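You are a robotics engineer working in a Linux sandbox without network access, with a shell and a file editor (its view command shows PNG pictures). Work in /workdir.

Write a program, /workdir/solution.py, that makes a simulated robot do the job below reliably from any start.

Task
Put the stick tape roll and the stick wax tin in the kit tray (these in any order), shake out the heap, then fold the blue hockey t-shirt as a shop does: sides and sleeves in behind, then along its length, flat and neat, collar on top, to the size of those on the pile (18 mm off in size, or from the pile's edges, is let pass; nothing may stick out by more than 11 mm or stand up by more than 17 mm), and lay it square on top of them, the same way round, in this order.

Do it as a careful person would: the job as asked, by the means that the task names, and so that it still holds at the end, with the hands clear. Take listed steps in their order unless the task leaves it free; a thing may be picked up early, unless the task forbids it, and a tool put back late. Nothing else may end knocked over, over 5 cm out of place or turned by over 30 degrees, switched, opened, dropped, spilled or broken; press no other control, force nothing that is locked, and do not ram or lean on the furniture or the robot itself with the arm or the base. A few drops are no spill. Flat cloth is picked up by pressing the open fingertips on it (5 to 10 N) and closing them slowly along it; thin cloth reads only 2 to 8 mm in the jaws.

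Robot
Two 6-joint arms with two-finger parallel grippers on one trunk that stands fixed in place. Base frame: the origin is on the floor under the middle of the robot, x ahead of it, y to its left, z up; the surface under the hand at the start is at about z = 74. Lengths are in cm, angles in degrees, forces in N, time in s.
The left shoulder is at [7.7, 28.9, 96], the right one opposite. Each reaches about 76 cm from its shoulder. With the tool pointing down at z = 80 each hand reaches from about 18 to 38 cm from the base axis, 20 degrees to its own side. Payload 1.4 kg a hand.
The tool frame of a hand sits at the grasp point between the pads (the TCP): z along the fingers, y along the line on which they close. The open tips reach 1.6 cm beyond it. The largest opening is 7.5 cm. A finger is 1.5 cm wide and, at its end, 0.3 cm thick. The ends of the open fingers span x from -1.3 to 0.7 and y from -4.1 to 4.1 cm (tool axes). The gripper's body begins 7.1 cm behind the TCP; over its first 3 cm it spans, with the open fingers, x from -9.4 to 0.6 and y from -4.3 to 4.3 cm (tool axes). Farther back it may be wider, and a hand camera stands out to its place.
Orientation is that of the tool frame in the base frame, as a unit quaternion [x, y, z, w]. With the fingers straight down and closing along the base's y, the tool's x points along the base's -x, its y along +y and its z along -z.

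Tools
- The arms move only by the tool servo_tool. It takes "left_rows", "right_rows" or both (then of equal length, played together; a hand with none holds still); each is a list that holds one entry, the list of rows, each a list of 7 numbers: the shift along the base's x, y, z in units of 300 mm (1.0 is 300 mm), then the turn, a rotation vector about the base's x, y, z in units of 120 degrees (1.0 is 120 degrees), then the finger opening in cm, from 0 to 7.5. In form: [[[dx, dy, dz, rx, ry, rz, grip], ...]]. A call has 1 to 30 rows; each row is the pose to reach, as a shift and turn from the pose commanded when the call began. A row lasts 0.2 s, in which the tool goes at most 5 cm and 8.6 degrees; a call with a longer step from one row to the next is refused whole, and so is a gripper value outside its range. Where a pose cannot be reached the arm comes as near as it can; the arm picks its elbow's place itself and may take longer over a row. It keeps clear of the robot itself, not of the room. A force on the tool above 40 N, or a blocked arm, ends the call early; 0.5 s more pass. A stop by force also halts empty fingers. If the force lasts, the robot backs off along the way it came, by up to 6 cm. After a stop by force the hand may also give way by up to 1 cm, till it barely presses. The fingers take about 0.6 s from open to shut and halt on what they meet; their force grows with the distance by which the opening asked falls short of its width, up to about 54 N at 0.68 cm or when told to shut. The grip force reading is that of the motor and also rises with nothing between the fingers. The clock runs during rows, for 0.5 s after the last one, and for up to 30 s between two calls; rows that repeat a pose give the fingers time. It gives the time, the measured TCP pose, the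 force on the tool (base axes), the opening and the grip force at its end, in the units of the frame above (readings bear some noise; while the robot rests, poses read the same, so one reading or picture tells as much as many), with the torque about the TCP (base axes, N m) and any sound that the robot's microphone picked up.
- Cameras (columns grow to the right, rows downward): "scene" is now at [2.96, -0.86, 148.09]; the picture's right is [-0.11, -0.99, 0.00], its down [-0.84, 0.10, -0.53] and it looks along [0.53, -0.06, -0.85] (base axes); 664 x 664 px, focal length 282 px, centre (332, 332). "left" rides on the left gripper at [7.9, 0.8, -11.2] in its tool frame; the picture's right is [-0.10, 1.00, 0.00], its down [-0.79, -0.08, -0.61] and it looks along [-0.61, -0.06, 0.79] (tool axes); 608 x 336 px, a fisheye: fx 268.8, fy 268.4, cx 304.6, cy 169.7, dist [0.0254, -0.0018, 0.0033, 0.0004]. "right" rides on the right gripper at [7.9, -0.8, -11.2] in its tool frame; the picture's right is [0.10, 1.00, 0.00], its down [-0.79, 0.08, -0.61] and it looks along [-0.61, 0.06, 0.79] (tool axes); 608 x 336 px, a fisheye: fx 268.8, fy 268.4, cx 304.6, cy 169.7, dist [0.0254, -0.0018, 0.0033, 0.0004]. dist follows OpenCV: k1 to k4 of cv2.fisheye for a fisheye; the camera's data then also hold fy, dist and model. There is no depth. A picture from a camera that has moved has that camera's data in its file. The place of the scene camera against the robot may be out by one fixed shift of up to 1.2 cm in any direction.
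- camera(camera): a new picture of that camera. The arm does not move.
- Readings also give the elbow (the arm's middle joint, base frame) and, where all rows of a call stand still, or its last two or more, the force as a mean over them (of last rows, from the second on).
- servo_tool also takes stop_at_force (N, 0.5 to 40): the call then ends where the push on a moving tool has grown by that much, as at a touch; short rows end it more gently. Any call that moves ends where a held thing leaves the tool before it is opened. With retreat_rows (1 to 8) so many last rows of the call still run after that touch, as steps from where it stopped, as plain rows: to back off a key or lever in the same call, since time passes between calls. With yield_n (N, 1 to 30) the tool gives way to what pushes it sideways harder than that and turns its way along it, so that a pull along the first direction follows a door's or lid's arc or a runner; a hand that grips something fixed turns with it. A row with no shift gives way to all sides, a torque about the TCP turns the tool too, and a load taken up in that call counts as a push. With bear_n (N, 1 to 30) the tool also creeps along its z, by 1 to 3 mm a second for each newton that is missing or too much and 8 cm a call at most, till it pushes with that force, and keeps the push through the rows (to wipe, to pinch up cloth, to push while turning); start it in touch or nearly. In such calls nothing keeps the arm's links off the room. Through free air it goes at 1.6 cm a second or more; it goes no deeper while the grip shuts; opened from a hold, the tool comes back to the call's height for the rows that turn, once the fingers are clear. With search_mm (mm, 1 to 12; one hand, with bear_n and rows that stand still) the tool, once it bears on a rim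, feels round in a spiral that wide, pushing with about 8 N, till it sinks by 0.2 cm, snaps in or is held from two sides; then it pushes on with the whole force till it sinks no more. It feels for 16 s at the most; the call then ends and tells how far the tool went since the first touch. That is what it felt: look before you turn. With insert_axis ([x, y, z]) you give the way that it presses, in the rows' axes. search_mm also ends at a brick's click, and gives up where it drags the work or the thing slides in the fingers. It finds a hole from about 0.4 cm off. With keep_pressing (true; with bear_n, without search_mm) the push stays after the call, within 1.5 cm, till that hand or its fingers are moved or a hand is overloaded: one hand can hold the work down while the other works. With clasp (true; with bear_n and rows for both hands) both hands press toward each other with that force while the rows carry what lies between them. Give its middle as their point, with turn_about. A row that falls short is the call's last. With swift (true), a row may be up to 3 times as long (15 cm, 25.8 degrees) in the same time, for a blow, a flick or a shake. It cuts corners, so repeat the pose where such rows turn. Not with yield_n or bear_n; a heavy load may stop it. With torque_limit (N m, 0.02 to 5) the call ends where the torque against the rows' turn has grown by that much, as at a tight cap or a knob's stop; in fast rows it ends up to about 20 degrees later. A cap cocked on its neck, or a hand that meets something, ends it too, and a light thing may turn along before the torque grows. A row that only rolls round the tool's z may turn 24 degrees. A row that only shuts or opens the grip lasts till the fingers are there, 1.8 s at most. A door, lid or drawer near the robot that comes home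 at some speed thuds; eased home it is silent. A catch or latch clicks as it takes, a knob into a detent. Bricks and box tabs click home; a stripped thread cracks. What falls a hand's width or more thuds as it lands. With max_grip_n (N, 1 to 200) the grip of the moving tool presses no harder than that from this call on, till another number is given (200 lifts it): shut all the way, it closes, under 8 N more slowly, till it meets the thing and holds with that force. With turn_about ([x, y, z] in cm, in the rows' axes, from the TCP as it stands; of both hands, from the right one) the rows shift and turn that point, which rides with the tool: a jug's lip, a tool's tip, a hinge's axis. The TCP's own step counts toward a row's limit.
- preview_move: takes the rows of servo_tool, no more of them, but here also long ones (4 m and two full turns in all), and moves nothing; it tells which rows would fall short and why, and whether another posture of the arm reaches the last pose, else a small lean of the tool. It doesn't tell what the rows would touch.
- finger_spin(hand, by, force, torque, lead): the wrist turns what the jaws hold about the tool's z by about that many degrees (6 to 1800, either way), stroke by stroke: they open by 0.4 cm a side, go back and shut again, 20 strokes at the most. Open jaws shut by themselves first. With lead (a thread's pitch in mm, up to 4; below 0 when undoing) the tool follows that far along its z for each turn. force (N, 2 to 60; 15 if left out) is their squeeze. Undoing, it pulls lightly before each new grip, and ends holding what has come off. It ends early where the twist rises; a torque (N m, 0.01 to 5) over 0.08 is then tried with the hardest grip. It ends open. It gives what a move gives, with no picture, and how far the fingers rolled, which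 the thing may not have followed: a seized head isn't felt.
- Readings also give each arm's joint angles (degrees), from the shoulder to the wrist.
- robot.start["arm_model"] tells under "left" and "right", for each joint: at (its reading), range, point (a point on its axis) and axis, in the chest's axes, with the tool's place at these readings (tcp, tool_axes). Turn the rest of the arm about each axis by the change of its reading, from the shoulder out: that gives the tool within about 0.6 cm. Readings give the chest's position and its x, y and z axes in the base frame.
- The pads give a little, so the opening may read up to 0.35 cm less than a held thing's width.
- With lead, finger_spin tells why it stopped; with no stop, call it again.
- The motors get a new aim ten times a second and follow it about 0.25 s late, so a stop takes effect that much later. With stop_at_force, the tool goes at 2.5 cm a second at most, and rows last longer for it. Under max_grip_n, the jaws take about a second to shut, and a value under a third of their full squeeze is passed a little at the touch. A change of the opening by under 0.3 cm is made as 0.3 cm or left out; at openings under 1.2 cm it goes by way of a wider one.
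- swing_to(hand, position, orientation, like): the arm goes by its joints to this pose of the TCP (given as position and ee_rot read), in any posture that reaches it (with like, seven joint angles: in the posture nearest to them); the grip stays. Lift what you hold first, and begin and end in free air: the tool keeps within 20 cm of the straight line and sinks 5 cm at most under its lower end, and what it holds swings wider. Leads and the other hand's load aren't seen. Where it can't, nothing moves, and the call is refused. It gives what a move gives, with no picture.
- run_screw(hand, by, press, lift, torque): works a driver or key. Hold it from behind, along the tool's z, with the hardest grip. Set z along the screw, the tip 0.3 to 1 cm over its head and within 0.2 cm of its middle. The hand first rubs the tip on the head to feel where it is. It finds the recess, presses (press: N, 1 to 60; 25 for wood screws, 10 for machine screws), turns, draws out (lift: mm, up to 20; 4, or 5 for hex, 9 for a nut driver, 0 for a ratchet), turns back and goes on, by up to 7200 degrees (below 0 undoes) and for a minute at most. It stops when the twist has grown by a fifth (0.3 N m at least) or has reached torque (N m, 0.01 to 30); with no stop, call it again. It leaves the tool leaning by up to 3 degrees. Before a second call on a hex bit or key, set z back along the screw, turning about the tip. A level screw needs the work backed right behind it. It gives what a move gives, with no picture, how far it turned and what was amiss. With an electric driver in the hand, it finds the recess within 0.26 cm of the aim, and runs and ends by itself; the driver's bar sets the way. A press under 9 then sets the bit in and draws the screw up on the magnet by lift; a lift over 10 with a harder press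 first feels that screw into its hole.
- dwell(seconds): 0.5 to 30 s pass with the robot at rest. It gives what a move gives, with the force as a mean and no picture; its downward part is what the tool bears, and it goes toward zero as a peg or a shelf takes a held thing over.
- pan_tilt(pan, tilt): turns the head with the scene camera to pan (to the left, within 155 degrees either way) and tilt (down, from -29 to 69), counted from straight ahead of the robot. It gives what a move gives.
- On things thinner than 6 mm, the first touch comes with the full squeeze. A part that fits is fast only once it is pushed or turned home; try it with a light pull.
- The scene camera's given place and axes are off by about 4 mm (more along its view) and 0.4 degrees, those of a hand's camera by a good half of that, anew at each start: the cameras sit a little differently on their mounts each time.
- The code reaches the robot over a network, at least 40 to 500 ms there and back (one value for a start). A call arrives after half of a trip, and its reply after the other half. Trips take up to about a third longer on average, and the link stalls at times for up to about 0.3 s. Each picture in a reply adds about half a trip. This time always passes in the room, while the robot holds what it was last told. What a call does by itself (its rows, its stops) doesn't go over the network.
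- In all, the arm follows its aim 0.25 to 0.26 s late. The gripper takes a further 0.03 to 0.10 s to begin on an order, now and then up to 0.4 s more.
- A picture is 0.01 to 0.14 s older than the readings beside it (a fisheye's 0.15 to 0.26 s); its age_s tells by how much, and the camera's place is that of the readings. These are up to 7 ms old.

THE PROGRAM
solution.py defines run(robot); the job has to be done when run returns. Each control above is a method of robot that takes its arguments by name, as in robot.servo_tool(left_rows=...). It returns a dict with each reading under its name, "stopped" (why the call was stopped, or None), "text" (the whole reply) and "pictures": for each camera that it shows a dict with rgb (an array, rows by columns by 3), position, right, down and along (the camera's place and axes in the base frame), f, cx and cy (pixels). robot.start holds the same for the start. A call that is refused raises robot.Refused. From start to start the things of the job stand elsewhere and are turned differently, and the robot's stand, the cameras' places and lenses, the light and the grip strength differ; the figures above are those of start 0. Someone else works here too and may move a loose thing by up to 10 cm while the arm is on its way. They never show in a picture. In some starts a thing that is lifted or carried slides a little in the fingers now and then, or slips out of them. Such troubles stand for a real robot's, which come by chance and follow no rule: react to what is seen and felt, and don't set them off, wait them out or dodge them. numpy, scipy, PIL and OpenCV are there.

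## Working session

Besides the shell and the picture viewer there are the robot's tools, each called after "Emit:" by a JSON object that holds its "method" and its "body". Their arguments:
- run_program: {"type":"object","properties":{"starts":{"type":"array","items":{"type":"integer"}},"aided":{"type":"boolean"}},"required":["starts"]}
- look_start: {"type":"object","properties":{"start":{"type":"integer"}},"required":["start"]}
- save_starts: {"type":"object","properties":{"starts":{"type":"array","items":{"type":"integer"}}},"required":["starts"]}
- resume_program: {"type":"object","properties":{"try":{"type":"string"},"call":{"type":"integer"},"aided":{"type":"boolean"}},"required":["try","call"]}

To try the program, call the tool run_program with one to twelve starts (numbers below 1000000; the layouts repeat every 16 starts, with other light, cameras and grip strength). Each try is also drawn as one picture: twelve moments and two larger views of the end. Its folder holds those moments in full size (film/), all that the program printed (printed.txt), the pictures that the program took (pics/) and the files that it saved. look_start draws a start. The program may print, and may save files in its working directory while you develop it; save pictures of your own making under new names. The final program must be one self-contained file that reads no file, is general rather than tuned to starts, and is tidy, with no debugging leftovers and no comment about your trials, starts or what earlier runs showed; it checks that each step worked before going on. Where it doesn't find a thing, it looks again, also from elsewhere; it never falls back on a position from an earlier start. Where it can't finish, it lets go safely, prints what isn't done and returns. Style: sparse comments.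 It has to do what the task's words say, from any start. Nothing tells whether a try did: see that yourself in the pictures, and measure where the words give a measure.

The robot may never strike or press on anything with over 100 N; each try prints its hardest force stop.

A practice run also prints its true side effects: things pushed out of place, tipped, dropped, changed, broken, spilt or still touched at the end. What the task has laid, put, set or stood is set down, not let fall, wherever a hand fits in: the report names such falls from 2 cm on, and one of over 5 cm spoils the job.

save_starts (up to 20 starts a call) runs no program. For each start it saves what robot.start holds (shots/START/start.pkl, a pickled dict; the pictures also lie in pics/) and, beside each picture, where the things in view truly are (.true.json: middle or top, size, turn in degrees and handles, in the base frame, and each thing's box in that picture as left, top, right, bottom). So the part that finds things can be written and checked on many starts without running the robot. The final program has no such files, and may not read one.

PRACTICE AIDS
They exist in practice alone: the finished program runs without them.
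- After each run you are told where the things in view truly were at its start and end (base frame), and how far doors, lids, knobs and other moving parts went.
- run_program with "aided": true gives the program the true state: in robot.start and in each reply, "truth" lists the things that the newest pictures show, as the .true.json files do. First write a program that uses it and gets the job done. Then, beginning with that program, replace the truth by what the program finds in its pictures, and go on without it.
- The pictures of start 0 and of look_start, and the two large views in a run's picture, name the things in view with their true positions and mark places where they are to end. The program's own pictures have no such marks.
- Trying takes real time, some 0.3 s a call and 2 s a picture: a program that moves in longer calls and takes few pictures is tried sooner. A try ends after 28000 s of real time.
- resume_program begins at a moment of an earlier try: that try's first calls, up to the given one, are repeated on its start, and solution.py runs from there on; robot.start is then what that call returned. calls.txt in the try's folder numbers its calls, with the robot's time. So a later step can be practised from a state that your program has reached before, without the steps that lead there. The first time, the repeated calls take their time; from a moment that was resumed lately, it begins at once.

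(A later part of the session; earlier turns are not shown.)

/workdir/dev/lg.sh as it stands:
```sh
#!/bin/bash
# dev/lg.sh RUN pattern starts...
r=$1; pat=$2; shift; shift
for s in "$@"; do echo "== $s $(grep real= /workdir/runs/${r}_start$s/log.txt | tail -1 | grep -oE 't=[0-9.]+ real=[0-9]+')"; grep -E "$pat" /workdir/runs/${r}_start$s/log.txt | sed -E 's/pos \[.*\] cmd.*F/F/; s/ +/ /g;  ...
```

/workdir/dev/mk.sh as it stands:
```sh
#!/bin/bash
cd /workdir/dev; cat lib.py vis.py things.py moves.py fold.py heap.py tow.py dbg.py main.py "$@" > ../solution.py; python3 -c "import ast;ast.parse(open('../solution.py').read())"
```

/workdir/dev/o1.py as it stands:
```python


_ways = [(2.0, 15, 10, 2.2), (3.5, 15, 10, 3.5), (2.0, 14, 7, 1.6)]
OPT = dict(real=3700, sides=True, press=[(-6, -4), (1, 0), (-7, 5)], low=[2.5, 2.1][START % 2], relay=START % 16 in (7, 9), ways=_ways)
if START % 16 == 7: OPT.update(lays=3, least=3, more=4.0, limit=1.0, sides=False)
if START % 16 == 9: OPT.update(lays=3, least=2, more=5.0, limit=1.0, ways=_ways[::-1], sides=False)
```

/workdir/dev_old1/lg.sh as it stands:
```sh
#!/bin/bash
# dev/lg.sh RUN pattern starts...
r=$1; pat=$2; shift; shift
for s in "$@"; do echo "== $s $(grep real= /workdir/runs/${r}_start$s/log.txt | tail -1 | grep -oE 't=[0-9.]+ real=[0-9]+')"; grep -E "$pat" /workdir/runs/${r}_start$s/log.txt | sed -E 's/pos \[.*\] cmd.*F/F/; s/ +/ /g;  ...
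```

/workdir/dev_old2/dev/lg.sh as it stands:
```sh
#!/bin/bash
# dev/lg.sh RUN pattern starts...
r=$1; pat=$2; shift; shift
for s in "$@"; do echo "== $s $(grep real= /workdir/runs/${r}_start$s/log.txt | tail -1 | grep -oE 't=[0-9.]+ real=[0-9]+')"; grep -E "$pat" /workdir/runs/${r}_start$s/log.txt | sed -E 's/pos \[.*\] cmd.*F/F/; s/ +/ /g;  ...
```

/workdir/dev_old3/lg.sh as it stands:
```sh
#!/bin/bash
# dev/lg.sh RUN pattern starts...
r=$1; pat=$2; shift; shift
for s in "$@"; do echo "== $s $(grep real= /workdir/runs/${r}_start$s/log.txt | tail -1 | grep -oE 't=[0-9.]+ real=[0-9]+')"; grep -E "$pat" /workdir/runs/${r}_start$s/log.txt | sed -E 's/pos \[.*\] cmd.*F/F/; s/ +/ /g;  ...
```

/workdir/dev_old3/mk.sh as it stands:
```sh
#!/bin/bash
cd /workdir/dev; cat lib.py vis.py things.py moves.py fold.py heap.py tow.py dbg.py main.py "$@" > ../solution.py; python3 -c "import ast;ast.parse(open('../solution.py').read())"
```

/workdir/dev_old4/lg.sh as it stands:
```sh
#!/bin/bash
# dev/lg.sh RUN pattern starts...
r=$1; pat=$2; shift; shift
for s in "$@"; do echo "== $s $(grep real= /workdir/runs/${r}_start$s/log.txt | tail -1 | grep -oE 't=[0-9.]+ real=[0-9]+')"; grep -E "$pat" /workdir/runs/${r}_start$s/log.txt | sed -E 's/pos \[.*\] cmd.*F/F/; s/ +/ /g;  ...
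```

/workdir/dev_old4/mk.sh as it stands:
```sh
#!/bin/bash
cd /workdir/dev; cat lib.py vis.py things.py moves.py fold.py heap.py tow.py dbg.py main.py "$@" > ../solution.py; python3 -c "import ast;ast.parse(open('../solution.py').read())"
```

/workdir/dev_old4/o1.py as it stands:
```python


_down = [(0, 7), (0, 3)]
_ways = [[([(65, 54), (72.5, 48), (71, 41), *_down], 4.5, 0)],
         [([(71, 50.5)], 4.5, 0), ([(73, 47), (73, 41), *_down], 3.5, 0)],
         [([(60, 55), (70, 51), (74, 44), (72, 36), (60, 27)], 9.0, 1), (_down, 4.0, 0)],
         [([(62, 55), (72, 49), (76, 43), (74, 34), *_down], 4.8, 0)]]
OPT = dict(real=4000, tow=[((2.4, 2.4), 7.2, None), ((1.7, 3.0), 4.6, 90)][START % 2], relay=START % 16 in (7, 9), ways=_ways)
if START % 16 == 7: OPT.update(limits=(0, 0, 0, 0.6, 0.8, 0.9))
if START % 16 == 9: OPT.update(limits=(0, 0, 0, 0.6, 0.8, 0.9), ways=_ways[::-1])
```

```bash
cd /workdir; sleep 20; cat /tmp/m1.txt | tail -30; W=150 dev/lg.sh mock '!|Error|TROUBLE|MISS|place|FIT|OBLONG|pull|PACKET|END|MARK|DONE|File|tail|LAID|TAUT|apex|ACROSS' 3 7 8 1
```

```text
  t=87 left row 0/4 margin -1.5 p [ 24.4 -15.6  76.3] q [-61.  58.  68.  48.  85. -77.] dq 14
  t=88 left row 1/4 margin -1.7 p [ 24.4 -15.1  76.8] q [-59.  54.  79.  38.  79. -76.] dq 11
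  t=114 right row 6/7 margin -2.6 p [25.3 -2.6 75.9] q [ 48.  41. 104.  39.  94.  43.] dq 4
start 3 time 273 real 31
Trying again: no lay
Trying again: the sleeves do not come out
start 7 time 1007 real 153
== 3 t=268.1 real=31
FIT 0 [ 27. -21.3] -1.25 0.17
MARK fold_first_side 7
place [25.5 -3.2] -6.0 ('left', 'right') 48.42 without the tray 43.52
OBLONG [ 26.9 -21.1] -1.42 47.87 print 2.38 
FIT 1 [ 27. -21.3] -1.25 0.16 [18.50, 23.95]
FIT 0 [ 27. -21.3] -1.25 0.17
MARK fold_first_side 23
place [23. -1.] -1.0 ('left', 'right') 43.52 without the tray 43.52
OBLONG [24.9 -9. ] 3.08 46.89 print 1.19 
FIT 1 [24.6 -7.8] 1.5 0.19 [16.40, 23.80]
FIT 0 [24.5 -8.3] 2.0 0.43
MARK fold_first_side 41
place [20.5 1.2] 0.0 ('right', 'left') 21.33 without the tray 21.33
OBLONG [24.2 -3.8] -1.5 43.81 print 0.06 
FIT 1 [20.5 1.6] 0.0 0.25 [6.20, 9.65]
MARK fold_second_side 66
place 2 [20.5 1.6] [20.5 1.6]
OBLONG [24.2 -1.3] 4.45 44.88 print 0.06 
MARK fold_strip 89
pull 10 (4, np.float64(0.12))
OBLONG [24.8 -0.7] 3.01 32.85 print 3.56 
MARK fold_strip 96
pull 0 (14, np.float64(0.47))
OBLONG [45.7 -0.7] 181.58 23.24 print 45.12 
MARK smooth_collar 124
OBLONG [45.7 -0.7] 181.58 23.24 print 45.12 
MARK smooth_collar 131
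OBLONG [45.7 -0.7] 181.58 23.24 print 45.12 
MARK stack 138
PACKET [45.7 -0.7] 181.58 [23.2 20.3] print 43.62 pile [ 47.7 -66.4] 2.01 
END [-0.2 1.7] 14.5 0.3
DONE True
== 7 t=1002.6 real=153
FIT 0 [ 26.6 -11.8] -2.0 0.17
MARK shake_out 7
FIT 0 [ 26.6 -11.8] -2.0 0.17
MARK shake_out 23
 ! force []
TAUT 51.21 True 0.35 0.35
LAID [22.5 -2.7] 0.0 misfit 1.8 print 0.0 tips [64.7 22.6 76.2] [ 64.8 -26.6 76.2]
 ! force []
TAUT 51.99 True 0.35 0.35
LAID [22.6 -2.6] 0.0 misfit 1.82 print 0.0 tips [64.8 21.9 77.5] [ 64.8 -25.9 77.5]
 ! force []
TAUT 52.0 True 0.35 0.35
LAID [22.6 -2.6] 0.0 misfit 1.86 print 0.0 tips [64.8 22.6 75.6] [ 64.8 -26.6 75.6]
TROUBLE no lay
FIT 0 [22.6 -2.6] 0.0 2.03
MARK shake_out 73
 tail left [37.2 12. ] [37.2 12. 33.5 11. 45.2 8.2]
 tail right [ 36.5 -12.2] [ 36.5 -12.2 40.8 -10. 46. -7.8]
 ! force []
TAUT 49.12 True 0.35 0.35
 tail left [33. 15.5] [33. 15.5 38.2 14.2 44. 8.2]
 ! force []
TAUT 54.01 True 0.35 0.35
ACROSS 54.01 print 0.0
 apex [61. -0.5] left shift 2
 apex [61.2 4.8]
 tail right [ 36.8 -17.5] [ 36.8 -17.5 31.5 -11.2 47. -7.5]
 ! force []
TAUT 56.6 True 0.35 0.35
ACROSS 56.6 print 0.0
 apex [61.8 -5.8] right shift 0
 ! force []
TAUT 46.25 True 0.35 0.35
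 tail left [43.2 11.5] [43.2 11.5 47. 9. 47.2 4.5]
 ! force []
TAUT 50.62 True 0.35 0.35
 tail right [ 44.2 -11.5] [ 44.2 -11.5 39.5 -11.5 34. -11. ]
 ! force []
TAUT 48.88 True 0.35 0.35
 tail left [43.5 13. ] [43.5 13. 32.8 8.8 45. 3.2]
 ! force []
TAUT 52.0 True 0.35 0.35
ACROSS 52.0 print 0.0
 apex [58.2 11. ] left shift 0
 tail right [ 42. -17.] [ 42. -17. 46.5 -16.2 37.2 -16.5]
 ! force []
TAUT 54.0 True 0.35 0.35
ACROSS 54.0 print 0.0
 apex [59.5 1.2] left shift 0
 tail right [33. -1.] [33. -1. 37.5 -0.5 45.2 13. ]
 ! force []
TAUT 40.62 True 0.35 0.35
 tail left [43. 9.2] [43. 9.2 39. 9. 48.2 4.5]
 ! force []
TAUT 50.75 True 0.35 0.35
 tail right [ 47.5 -10. ] [ 47.5 -10. 42.2 -10. 32.8 -8.2]
 ! force []
TAUT 48.23 True 0.35 0.35
 tail left [40.5 18. ] [40.5 18. 49.5 9.2 32.2 8.2]
 ! force []
TAUT 54.8 True 0.35 0.35
ACROSS 54.8 print 47.94
 apex [63.5 4. ] left shift 2
 apex [62.5 4.8]
 tail right [ 37. -15.2] [ 37. -15.2 30. -11.5 45.2 -9.2]
 ! force []
TAUT 54.8 True 0.35 0.35
ACROSS 54.8 print 61.56
 apex [60.2 -2.2] right shift 0
 tail left [36.5 12.2] [36.5 12.2 31.2 1.5 49.8 -2.5]
 ! force []
TAUT 53.0 True 0.35 0.35
TROUBLE the sleeves do not come out
FIT 0 [28.5 27.8] -61.75 8.67
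MARK shake_out 389
 tail right [ 41.8 -14.2] [ 41.8 -14.2 47.2 -11. 35.5 -11.2]
 tail left [40.5 14.2] [40.5 14.2 45.8 11.8 33.8 4.8]
 ! force []
TAUT 55.99 True 0.35 0.35
ACROSS 55.99 print 0.94
 apex [55.2 -3.2] right shift 0
 ! force []
TAUT 36.79 True 0.35 0.35
 tail left [34.2 -1. ] [34.2 -1. 40. -2.2 42.5 -8. ]
 ! force []
TAUT 38.94 True 0.35 0.35
 tail right [ 37.8 -12.2] [ 37.8 -12.2 33.5 -7.8 48. -1.5]
 ! force []
TAUT 52.69 True 0.35 0.35
ACROSS 52.69 print 0.0
 apex [60.2 -5. ] right shift 0
 tail left [38.8 14.2] [38.8 14.2 33.2 8.5 46.8 7.8]
 ! force []
TAUT 52.0 True 0.35 0.35
ACROSS 52.0 print 0.0
 apex [54. 1.2] left shift 0
 tail right [ 39.8 -14.5] [ 39.8 -14.5 33.8 -14. 30.2 -12. ]
 ! force []
TAUT 52.0 True 0.35 0.35
ACROSS 52.0 print 0.0
 apex [53.2 4.8] left shift 0
 tail right [ 48.5 -15.5] [ 48.5 -15.5 39.8 -16.2 34.8 -15.8]
 ! force []
TAUT 52.0 True 0.35 0.35
ACROSS 52.0 print 0.0
 apex [60.8 7.2] left shift 0
 tail right [ 31. -13.5] [ 31. -13.5 38.2 -14. 48. -6.5]
 ! force []
TAUT 51.21 True 0.35 0.35
== 8 t=1010.4 real=154
FIT 0 [ 23. -16.] 0.0 11.68
MARK shake_out 7
FIT 0 [ 23. -16.] 0.0 11.68
MARK shake_out 23
 tail left None [ 41. -20.2 46.2 -40.8 48.8 -35.2]
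TROUBLE no corner has come out
FIT 0 [ 27.9 -48.5] 60.0 15.31
MARK shake_out 37
 tail left [37.8 11. ] [37.8 11. 45. 10. 48.5 4.5]
 tail right [ 40.5 -12.8] [ 40.5 -12.8 35.5 -6.5 49. -4.2]
 ! force []
TAUT 53.0 True 0.35 0.35
ACROSS 53.0 print 0.0
 apex [60.2 -3.8] right shift 0
 tail left [41.8 14.8] [41.8 14.8 48.5 10.2 49.2 6.5]
 ! force []
TAUT 54.81 True 0.35 0.35
ACROSS 54.81 print 0.0
 apex [64.2 2.2] left shift 4
 apex [62. 5.]
 tail right [ 34.8 -11.5] [ 34.8 -11.5 32.8 -8.2 32.2 -3.2]
 ! force []
TAUT 51.12 True 0.35 0.35
 tail left [39.5 16.2] [39.5 16.2 44.5 14.5 47.5 10.2]
 ! force []
TAUT 53.99 True 0.35 0.35
ACROSS 53.99 print 0.0
 apex [60.5 -5.2] right shift 0
 tail left [37.8 14.5] [37.8 14.5 35. 11.2 47.2 4.8]
 ! force []
TAUT 53.0 True 0.35 0.35
ACROSS 53.0 print 0.0
 apex [60.5 2. ] left shift 0
 tail right [39.2 -1.8] [39.2 -1.8 35.2 4. 42.8 4.2]
 ! force []
TAUT 39.09 True 0.35 0.35
 tail left [41.8 12.5] [41.8 12.5 45. 10. 47.2 7.2]
 ! force []
TAUT 50.65 True 0.35 0.35
 tail right [ 48. -12.] [ 48. -12. 42.5 -11.5 34.8 -9.8]
 ! force []
TAUT 53.0 True 0.35 0.35
ACROSS 53.0 print 0.0
 apex [59. 3.8] left shift 0
 tail right [ 34. -12.5] [ 34. -12.5 31.5 -5.2 47.5 -3.2]
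 ! force []
TAUT 51.2 True 0.35 0.35
 tail left [44. 15.5] [44. 15.5 48.5 11.5 31.8 10.2]
 ! force []
TAUT 52.0 True 0.35 0.35
ACROSS 52.0 print 0.0
 apex [60.5 -8. ] right shift 0
 tail left [38.5 4.2] [38.5 4.2 35.2 2. 42.2 0. ]
 ! force []
TAUT 40.17 True 0.35 0.35
 tail right [ 45.5 -13.2] [ 45.5 -13.2 49.8 -6.8 33. -4.2]
 ! force []
TAUT 53.0 True 0.35 0.35
TROUBLE the sleeves do not come out
FIT 0 [41.3 35.5] -90.0 7.9
MARK shake_out 329
 tail right [ 48. -15.] [ 48. -15. 37.2 -5.8 48.5 2. ]
 tail left [44. 18.] [44. 18. 39. 16.5 32.8 13.5]
 ! force []
TAUT 54.81 True 0.35 0.35
ACROSS 54.81 print 0.0
 apex [ 64.5 -10.2] right shift 0
 tail left [38. 15.2] [38. 15.2 34. 10.8 47.8 9.2]
 ! force []
TAUT 52.99 True 0.35 0.35
ACROSS 52.99 print 0.0
 apex [62.5 -1. ] left shift 4
 apex [61.8 5.8]
 tail right [33. -9.5] [33. -9.5 36.8 -9.5 32.8 1.8]
 ! force []
TAUT 48.52 True 0.35 0.35
 tail left [38.5 13.5] [38.5 13.5 47.5 9.2 34.8 2.8]
 ! force []
TAUT 51.21 True 0.35 0.35
 tail right [ 37.5 -15. ] [ 37.5 -15. 49.5 -2.2 37. -3.5]
 ! force []
TAUT 54.81 True 0.35 0.35
ACROSS 54.81 print 0.0
 apex [63.5 -6.5] right shift 2
 apex [62.2 -7.8]
 tail left [35.8 13.8] [35.8 13.8 39. 13.5 42.2 12. ]
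 ! force []
TAUT 51.21 True 0.35 0.35
 tail right [ 46.8 -11.5] [ 46.8 -11.5 37.2 -4.5 35.5 1.2]
 ! force []
TAUT 51.04 True 0.35 0.35
 tail left [36.5 13.8] [36.5 13.8 41.5 13. 35. 8.8]
 ! force []
TAUT 52.99 True 0.35 0.35
ACROSS 52.99 print 0.0
 apex [58.8 -1.5] left shift 0
 tail right [36.5 -9.5] [36.5 -9.5 33.2 -8.2 49. 0.8]
 ! force []
TAUT 50.01 True 0.35 0.35
 tail left [44.2 16.5] [44.2 16.5 39.2 15.2 35.2 10.8]
 ! force []
TAUT 52.99 True 0.35 0.35
ACROSS 52.99 print 0.0
 apex [59. -5.5] right shift 0
== 1 t=252.9 real=29
FIT 0 [ 26.6 -29.1] 0.0 0.16
MARK fold_first_side 12
place [26.6 -4. ] -11.0 ('left', 'right') 65.89 without the tray 31.45
OBLONG [ 26.5 -28.8] -0.1 47.98 print 3.38 
FIT 1 [ 26.6 -29.1] 0.0 0.15 [18.50, 24.30]
FIT 0 [ 26.6 -29.1] 0.0 0.16
MARK fold_first_side 28
place [22.6 -1. ] -3.0 ('left', 'right') 31.45 without the tray 31.45
OBLONG [26.2 -6.2] -6.74 44.63 print 0.5 
FIT 1 [23.5 -3.2] -0.5 0.23 [10.40, 9.80]
MARK fold_second_side 54
place 2 [23.5 -3.2] [23.5 -3.2]
OBLONG [25.5 -0.6] -4.87 46.59 print 0.19 
MARK fold_strip 78
pull 12 (2, np.float64(0.06))
OBLONG [26.1 -1. ] -3.68 32.68 print 0.0 
MARK fold_strip 85
pull 0 (16, np.float64(0.48))
OBLONG [47.5 -1.2] 177.54 21.89 print 29.06 
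MARK smooth_collar 113
OBLONG [47.5 -1.2] 177.54 21.89 print 29.06 
MARK smooth_collar 120
OBLONG [47.5 -1.2] 177.54 21.89 print 29.06 
MARK stack 127
PACKET [47.5 -1.2] 177.54 [21.9 20.3] print 28.19 pile [ 46. -72.6] 26.57 
END [2.3 2.9] 16.0 0.22
DONE True
```

```bash
cd /workdir; for d in runs/021_start* runs/022_start*; do l=$(grep -E 'TAUT|apex|hems' $d/log.txt | sed -E 's/TAUT ([0-9.]+) (.).*/\1\2/; s/ +apex \[ *([-0-9.]+) +([-0-9.]+) *\] (.).*/<\1,\2\3>/; s/ *hems.*/|/' | tr '\n' ' '); [ -n "$l" ] && echo "$d $l"; done | cut -c1-260
```

```text
runs/021_start0 47.26s 
runs/021_start10 53.15s 53.32s 60.67N 40.43N 40.96N 
runs/021_start13 59.15N 
runs/021_start14 59.1N 
runs/021_start2 51.65s 58.47N 40.29N 
runs/021_start3 40.42N 40.6N 40.06N 40.43N 50.74s 50.34s 
runs/021_start5 48.53s 
runs/021_start6 54.44s 
runs/021_start7 40.06N 40.38N 52.07s 40.57N 40.64N 40.29N 49.59s 
runs/021_start8 41.32s 42.22N 39.9N 39.87N 40.18N 39.98N 
runs/022_start0 | 44.59T 46.36T 48.91T 47.93T | <56.2,7.l> 43.91T 50.15T 
runs/022_start10 | 53.45T | <45.8,-3.r> 40.29T 59.41F | <56.2,9.l> 53.32T | 31.93F | 33.83F 
runs/022_start5 | 57.75F | <61.2,-13.2r> 51.97T | <62.8,-12.r> 54.01T | <59.2,-8.r> 51.23T | 33.54F 33.29F | 32.91F 
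runs/022_start7 | 32.48F 32.55F 32.69F 32.91F 32.99F | 31.99F 32.24F 32.05F 32.36F 32.49F | 57.57F | <57.5,12.5l> 50.58T 
runs/022_start8 | 58.32F | <55.5,10.l> 53.06T | 32.65F 31.51F 31.73F 31.71F | 33.42F 
runs/022_start9 | 33.76F 33.72F 33.7F 33.94F 33.97F | 33.04F 33.04F 33.38F 33.14F | 32.55F 32.65F 32.72F 32.92F | 32.87F 33.05F 33.1F 
```

```bash
cd /workdir/dev; sed -i 's/real=3700/real=4200/' o1.py; ./mk.sh o1.py; tail -5 ../solution.py
```

```text
_ways = [(2.0, 15, 10, 2.2), (3.5, 15, 10, 3.5), (2.0, 14, 7, 1.6)]
OPT = dict(real=4200, sides=True, press=[(-6, -4), (1, 0), (-7, 5)], low=[2.5, 2.1][START % 2], relay=START % 16 in (7, 9), ways=_ways)
if START % 16 == 7: OPT.update(lays=3, least=3, more=4.0, limit=1.0, sides=False)
if START % 16 == 9: OPT.update(lays=3, least=2, more=5.0, limit=1.0, ways=_ways[::-1], sides=False)
```

Emit:
{"method": "run_program", "body": {"starts": [1,2,3,4,12,15,7,9,5,8,13,14], "aided": true}}

```text
start 1: the program ran to its end; ended at 434 s after 250 calls; force stops 0; side effects: none; picture: runs/023_start1/film.png
truly, at the start (base frame, cm): stick tape roll middle [41.0, 16.4, 75.2], turned -103.0 degrees; tray top [61.0, 10.6, 74.4], turned -61.0 degrees; stick wax tin middle [39.8, 4.1, 75.2], turned -100.0 degrees; blue hockey t-shirt middle [52.4, -29.2, 74.2], its own corners (two of the hem, then the upper outer ends) [[26.3, -47.3, 74.2], [26.5, -10.8, 74.3], [65.2, -1.9, 74.3], [64.9, -56.7, 74.3]], the middle of its top edge [74.8, -29.4, 74.2], 100% lying open
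truly, at the end (base frame, cm): stick tape roll middle [58.5, 8.6, 75.6], turned -97.0 degrees; tray top [62.1, 10.8, 74.4], turned -61.0 degrees; stick wax tin middle [64.0, 11.2, 75.6], turned -21.0 degrees; blue hockey t-shirt middle [47.7, -71.6, 79.1], its own corners (two of the hem, then the upper outer ends) [[56.0, -63.8, 78.4], [58.0, -67.8, 78.7], [50.7, -65.0, 79.7], [49.0, -70.1, 78.6]], the middle of its top edge [59.8, -72.0, 79.1], 28% lying open; folded red t-shirt middle [45.4, -72.9, 77.1], turned -63.0 degrees; folded grey t-shirt middle [45.1, -72.6, 75.0], turned -66.0 degrees
Trying again: the tape roll is not where it was

start 2: the program ran to its end; ended at 362 s after 243 calls; force stops 0; side effects: none; picture: runs/023_start2/film.png
truly, at the start (base frame, cm): stick tape roll middle [30.1, 26.8, 75.2], turned -71.0 degrees; tray top [46.3, 19.0, 74.4], turned -109.0 degrees; stick wax tin middle [28.3, 17.9, 75.2], turned 87.0 degrees; blue hockey t-shirt middle [48.8, -18.3, 74.2], its own corners (two of the hem, then the upper outer ends) [[22.8, -36.6, 74.2], [22.8, -0.1, 74.2], [61.4, 9.1, 74.3], [61.5, -45.7, 74.3]], the middle of its top edge [71.2, -18.3, 74.2], 100% lying open; kit tray middle [46.3, 19.0, 75.7], turned -109.0 degrees
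truly, at the end (base frame, cm): stick tape roll middle [49.4, 20.6, 75.6], turned -80.0 degrees; tray top [46.8, 20.9, 74.4], turned -108.0 degrees; stick wax tin middle [43.1, 21.9, 75.6], turned 102.0 degrees; blue hockey t-shirt middle [42.8, -65.7, 79.2], its own corners (two of the hem, then the upper outer ends) [[53.2, -60.9, 79.0], [55.8, -64.6, 79.6], [45.5, -63.2, 79.2], [47.1, -64.5, 78.7]], the middle of its top edge [53.6, -64.8, 79.1], 30% lying open; folded grey t-shirt middle [44.3, -65.3, 75.0], turned -75.0 degrees; kit tray middle [46.8, 20.9, 75.7], turned -108.0 degrees

start 3: the program ran to its end; ended at 389 s after 267 calls; force stops 0; side effects: none; picture: runs/023_start3/film.png
truly, at the start (base frame, cm): stick tape roll middle [32.9, 15.5, 75.2], turned 45.0 degrees; tray top [59.5, 16.4, 74.4], turned -57.0 degrees; stick wax tin middle [42.6, 18.5, 75.2], turned -119.0 degrees; blue hockey t-shirt middle [54.3, -22.3, 74.2], its own corners (two of the hem, then the upper outer ends) [[28.0, -40.1, 74.2], [28.7, -3.6, 74.3], [67.5, 4.9, 74.3], [66.5, -50.0, 74.3]], the middle of its top edge [76.7, -22.7, 74.2], 100% lying open; kit tray middle [59.5, 16.4, 75.7], turned -57.0 degrees
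truly, at the end (base frame, cm): stick tape roll middle [56.4, 16.1, 75.6], turned 42.0 degrees; tray top [60.1, 17.7, 74.4], turned -55.0 degrees; stick wax tin middle [62.6, 19.6, 75.6], turned -112.0 degrees; blue hockey t-shirt middle [47.3, -66.2, 79.3], its own corners (two of the hem, then the upper outer ends) [[60.1, -62.6, 79.1], [58.4, -66.4, 79.7], [51.7, -63.1, 80.1], [47.5, -67.1, 78.9]], the middle of its top edge [57.4, -67.4, 79.9], 28% lying open; folded red t-shirt middle [50.2, -67.1, 77.1], turned -85.0 degrees; folded grey t-shirt middle [50.3, -66.5, 75.0], turned -88.0 degrees
Trying again: the tape roll is not where it was

start 4: the program ran to its end; ended at 398 s after 233 calls; force stops 0; side effects: none; picture: runs/023_start4/film.png
truly, at the start (base frame, cm): stick tape roll middle [44.8, 32.4, 75.2], turned -88.0 degrees; tray top [53.6, 17.0, 74.4], turned -104.0 degrees; stick wax tin middle [27.9, 17.0, 75.2], turned -88.0 degrees; blue hockey t-shirt middle [52.2, -19.3, 74.2], its own corners (two of the hem, then the upper outer ends) [[25.7, -36.9, 74.2], [26.7, -0.4, 74.3], [65.6, 7.8, 74.3], [64.1, -47.1, 74.3]], the middle of its top edge [74.6, -19.9, 74.2], 100% lying open; kit tray middle [53.6, 17.0, 75.7], turned -104.0 degrees
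truly, at the end (base frame, cm): stick tape roll middle [56.3, 17.7, 75.6], turned -107.0 degrees; tray top [53.7, 18.4, 74.4], turned -102.0 degrees; stick wax tin middle [50.2, 19.8, 75.6], turned -75.0 degrees; blue hockey t-shirt middle [42.2, -63.2, 79.4], its own corners (two of the hem, then the upper outer ends) [[52.9, -59.7, 79.7], [53.6, -60.7, 79.8], [44.3, -57.8, 80.9], [40.7, -58.9, 79.0]], the middle of its top edge [52.8, -62.4, 79.4], 26% lying open; folded red t-shirt middle [43.6, -63.7, 77.1], turned -73.0 degrees; folded grey t-shirt middle [43.5, -62.7, 75.0], turned -76.0 degrees

start 12: the program ran to its end; ended at 390 s after 250 calls; force stops 0; side effects: none; picture: runs/023_start12/film.png
truly, at the start (base frame, cm): stick tape roll middle [33.7, 25.4, 75.2], turned -117.0 degrees; tray top [48.9, 12.5, 74.4], turned -86.0 degrees; stick wax tin middle [34.7, 11.7, 75.2], turned -77.0 degrees; blue hockey t-shirt middle [52.2, -17.6, 74.2], its own corners (two of the hem, then the upper outer ends) [[25.5, -34.7, 74.2], [27.0, 1.7, 74.3], [66.0, 9.3, 74.3], [63.8, -45.5, 74.3]], the middle of its top edge [74.6, -18.5, 74.2], 100% lying open; kit tray middle [48.9, 12.5, 75.7], turned -86.0 degrees
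truly, at the end (base frame, cm): stick tape roll middle [51.3, 12.4, 75.6], turned -127.0 degrees; tray top [48.9, 11.9, 74.4], turned -87.0 degrees; stick wax tin middle [44.5, 11.6, 75.6], turned -70.0 degrees; blue hockey t-shirt middle [46.5, -63.1, 79.2], its own corners (two of the hem, then the upper outer ends) [[58.0, -56.4, 79.1], [59.9, -61.8, 79.8], [47.3, -57.5, 79.5], [47.1, -63.7, 78.6]], the middle of its top edge [56.6, -62.0, 79.8], 29% lying open; folded red t-shirt middle [48.1, -62.2, 77.1], turned -66.0 degrees; folded grey t-shirt middle [47.8, -61.9, 75.0], turned -68.0 degrees

start 15: the program ran to its end; ended at 411 s after 250 calls; force stops 0; side effects: none; picture: runs/023_start15/film.png
truly, at the start (base frame, cm): stick tape roll middle [26.6, -3.1, 75.2], turned -73.0 degrees; tray top [44.8, 10.5, 74.4], turned -86.0 degrees; stick wax tin middle [40.5, -6.0, 75.2], turned -55.0 degrees; blue hockey t-shirt middle [45.6, -33.6, 74.2], its own corners (two of the hem, then the upper outer ends) [[19.0, -50.8, 74.2], [20.3, -14.4, 74.3], [59.3, -6.6, 74.3], [57.3, -61.4, 74.3]], the middle of its top edge [68.0, -34.4, 74.2], 100% lying open; kit tray middle [44.8, 10.5, 75.7], turned -86.0 degrees
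truly, at the end (base frame, cm): stick tape roll middle [49.3, 11.5, 75.6], turned -39.0 degrees; tray top [45.6, 11.4, 74.4], turned -84.0 degrees; stick wax tin middle [43.0, 10.6, 75.6], turned -42.0 degrees; blue hockey t-shirt middle [40.1, -82.8, 79.1], its own corners (two of the hem, then the upper outer ends) [[51.3, -80.2, 78.8], [46.1, -92.4, 76.2], [43.6, -81.6, 78.7], [39.0, -80.6, 78.6]], the middle of its top edge [51.9, -81.6, 78.9], 29% lying open; folded red t-shirt middle [38.1, -81.1, 77.1], turned -78.0 degrees; folded grey t-shirt middle [38.1, -80.1, 75.0], turned -80.0 degrees

start 7: the program ran to its end; ended at 434 s after 253 calls; force stops 0; side effects: none; picture: runs/023_start7/film.png
truly, at the start (base frame, cm): stick tape roll middle [38.3, 30.4, 75.2], turned -95.0 degrees; tray top [56.7, 25.1, 74.4], turned -120.0 degrees; stick wax tin middle [33.3, 20.3, 75.2], turned -127.0 degrees; blue hockey t-shirt middle [51.5, -13.6, 74.2], its own corners (two of the hem, then the upper outer ends) [[24.7, -30.6, 74.2], [26.5, 5.8, 74.2], [65.5, 13.1, 74.3], [62.8, -41.7, 74.3]], the middle of its top edge [73.9, -14.7, 74.2], 100% lying open; kit tray middle [56.7, 25.1, 75.7], turned -120.0 degrees
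truly, at the end (base frame, cm): stick tape roll middle [59.2, 26.5, 75.6], turned -102.0 degrees; tray top [56.2, 27.2, 74.4], turned -116.0 degrees; stick wax tin middle [52.8, 29.0, 75.6], turned -109.0 degrees; blue hockey t-shirt middle [41.5, 7.8, 75.2], its own corners (two of the hem, then the upper outer ends) [[31.2, -18.1, 74.3], [39.0, 4.0, 74.2], [39.2, 35.9, 74.9], [45.8, -8.5, 74.1]], the middle of its top edge [44.8, 14.5, 74.2], 40% lying open; folded red t-shirt middle [58.1, -62.1, 77.1], turned -109.0 degrees; folded grey t-shirt middle [58.0, -61.6, 75.0], turned -111.0 degrees; kit tray middle [56.2, 27.2, 75.7], turned -116.0 degrees
Trying again: no lay

start 9: the program ran to its end; ended at 412 s after 241 calls; force stops 0; side effects: none; picture: runs/023_start9/film.png
truly, at the start (base frame, cm): stick tape roll middle [30.9, 19.3, 75.2], turned -74.0 degrees; tray top [59.4, 25.3, 74.4], turned -113.0 degrees; stick wax tin middle [38.6, 11.0, 75.2], turned -91.0 degrees; blue hockey t-shirt middle [51.8, -17.5, 74.2], its own corners (two of the hem, then the upper outer ends) [[24.6, -33.9, 74.2], [27.1, 2.5, 74.3], [66.3, 9.0, 74.3], [62.6, -45.7, 74.3]], the middle of its top edge [74.1, -19.0, 74.2], 100% lying open; kit tray middle [59.4, 25.3, 75.7], turned -113.0 degrees
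truly, at the end (base frame, cm): stick tape roll middle [62.6, 26.1, 75.6], turned -53.0 degrees; tray top [59.4, 26.6, 74.4], turned -110.0 degrees; stick wax tin middle [56.4, 28.2, 75.6], turned -62.0 degrees; blue hockey t-shirt middle [40.5, 8.7, 75.3], its own corners (two of the hem, then the upper outer ends) [[45.3, -17.9, 74.3], [48.2, 1.2, 76.1], [38.8, 36.0, 75.9], [47.6, -9.3, 74.1]], the middle of its top edge [39.3, 15.1, 74.2], 34% lying open; folded red t-shirt middle [53.3, -64.3, 77.1], turned -91.0 degrees; folded grey t-shirt middle [53.0, -64.1, 75.0], turned -94.0 degrees
Trying again: no lay

start 5: the program ran to its end; ended at 470 s after 236 calls; force stops 0; side effects: none; picture: runs/023_start5/film.png
truly, at the start (base frame, cm): stick tape roll middle [50.2, 4.6, 75.2], turned -80.0 degrees; tray top [68.7, 3.3, 74.4], turned -120.0 degrees; stick wax tin middle [43.4, -5.6, 75.2], turned -56.0 degrees; blue hockey t-shirt middle [45.8, -26.0, 77.0], its own corners (two of the hem, then the upper outer ends) [[38.2, -23.5, 74.2], [44.6, -28.8, 74.5], [44.1, -34.5, 74.1], [40.8, -16.8, 74.1]], the middle of its top edge [55.5, -29.0, 74.9], 18% lying open
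truly, at the end (base frame, cm): stick tape roll middle [70.2, 3.3, 75.6], turned -72.0 degrees; tray top [69.0, 5.4, 74.4], turned -115.0 degrees; stick wax tin middle [64.7, 6.1, 75.6], turned -47.0 degrees; blue hockey t-shirt middle [40.8, 10.7, 75.2], its own corners (two of the hem, then the upper outer ends) [[32.6, -15.4, 74.6], [45.2, 0.6, 77.1], [42.6, 35.9, 74.3], [47.8, -8.2, 74.5]], the middle of its top edge [39.8, 18.1, 74.1], 39% lying open; folded red t-shirt middle [56.8, -70.2, 77.1], turned -91.0 degrees; folded grey t-shirt middle [56.5, -70.0, 75.0], turned -94.0 degrees
Trying again: the wax tin is not where it was

start 8: the program ran to its end; ended at 440 s after 216 calls; force stops 0; side effects: none; picture: runs/023_start8/film.png
truly, at the start (base frame, cm): stick tape roll middle [44.0, 14.1, 75.2], turned -113.0 degrees; tray top [62.2, 12.6, 74.4], turned -129.0 degrees; stick wax tin middle [42.2, 5.3, 75.2], turned 72.0 degrees; blue hockey t-shirt middle [46.0, -17.9, 77.2], its own corners (two of the hem, then the upper outer ends) [[47.3, -24.1, 74.1], [45.8, -16.8, 74.1], [51.1, -7.0, 74.1], [54.0, -20.2, 74.1]], the middle of its top edge [54.4, -9.5, 74.3], 18% lying open
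truly, at the end (base frame, cm): stick tape roll middle [64.2, 11.5, 75.6], turned -108.0 degrees; tray top [62.8, 13.4, 74.4], turned -130.0 degrees; stick wax tin middle [59.7, 16.1, 75.6], turned 90.0 degrees; blue hockey t-shirt middle [39.3, 7.1, 75.6], its own corners (two of the hem, then the upper outer ends) [[36.8, -10.4, 74.3], [48.2, 4.3, 75.0], [41.2, 34.5, 75.0], [38.1, -14.6, 74.2]], the middle of its top edge [30.7, 11.3, 74.2], 35% lying open; folded red t-shirt middle [62.0, -57.5, 77.1], turned -111.0 degrees; folded grey t-shirt middle [61.9, -57.0, 75.0], turned -113.0 degrees

start 13: the program ran to its end; ended at 409 s after 243 calls; force stops 0; side effects: none; picture: runs/023_start13/film.png
truly, at the start (base frame, cm): stick tape roll middle [35.9, 17.8, 75.2], turned -77.0 degrees; tray top [66.7, 11.4, 74.4], turned -62.0 degrees; stick wax tin middle [40.8, 4.1, 75.2], turned -14.0 degrees; blue hockey t-shirt middle [46.7, -17.9, 77.2], its own corners (two of the hem, then the upper outer ends) [[50.3, -23.2, 74.1], [46.1, -17.0, 74.1], [47.4, -5.9, 74.1], [55.0, -17.0, 74.1]], the middle of its top edge [51.4, -7.0, 74.3], 18% lying open; kit tray middle [66.7, 11.4, 75.7], turned -62.0 degrees
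truly, at the end (base frame, cm): stick tape roll middle [64.9, 11.3, 75.6], turned -109.0 degrees; tray top [67.3, 12.8, 74.4], turned -60.0 degrees; stick wax tin middle [70.7, 14.4, 75.6], turned -25.0 degrees; blue hockey t-shirt middle [34.6, -4.8, 73.3], its own corners (two of the hem, then the upper outer ends) [[26.9, 19.2, 66.3], [34.8, 4.4, 74.2], [24.6, -29.1, 70.1], [54.8, 9.0, 74.7]], the middle of its top edge [47.8, -18.5, 74.9], 56% lying open; folded red t-shirt middle [57.1, -64.2, 77.1], turned -111.0 degrees; folded grey t-shirt middle [57.0, -63.6, 75.0], turned -114.0 degrees

start 14: the program ran to its end; ended at 489 s after 226 calls; force stops 0; side effects: none; picture: runs/023_start14/film.png
truly, at the start (base frame, cm): stick tape roll middle [34.3, 3.5, 75.2], turned 145.0 degrees; tray top [61.2, 6.8, 74.4], turned -105.0 degrees; stick wax tin middle [36.8, -12.4, 75.2], turned -6.0 degrees; blue hockey t-shirt middle [46.3, -25.4, 77.0], its own corners (two of the hem, then the upper outer ends) [[46.0, -17.4, 74.2], [43.2, -25.2, 74.5], [37.7, -26.7, 74.1], [53.2, -17.5, 74.1]], the middle of its top edge [46.8, -35.5, 74.9], 18% lying open; kit tray middle [61.2, 6.8, 75.7], turned -105.0 degrees
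truly, at the end (base frame, cm): stick tape roll middle [58.0, 8.2, 75.6], turned -180.0 degrees; tray top [61.2, 5.8, 74.4], turned -104.0 degrees; stick wax tin middle [66.0, 7.2, 75.6], turned 37.0 degrees; blue hockey t-shirt middle [39.7, 11.6, 75.8], its own corners (two of the hem, then the upper outer ends) [[32.8, -10.6, 74.2], [48.7, 6.7, 76.4], [35.7, 35.0, 74.2], [40.3, -6.8, 74.9]], the middle of its top edge [44.8, 14.6, 74.2], 34% lying open; folded red t-shirt middle [48.1, -75.8, 77.1], turned -92.0 degrees; folded grey t-shirt middle [47.8, -75.7, 75.0], turned -95.0 degrees
```

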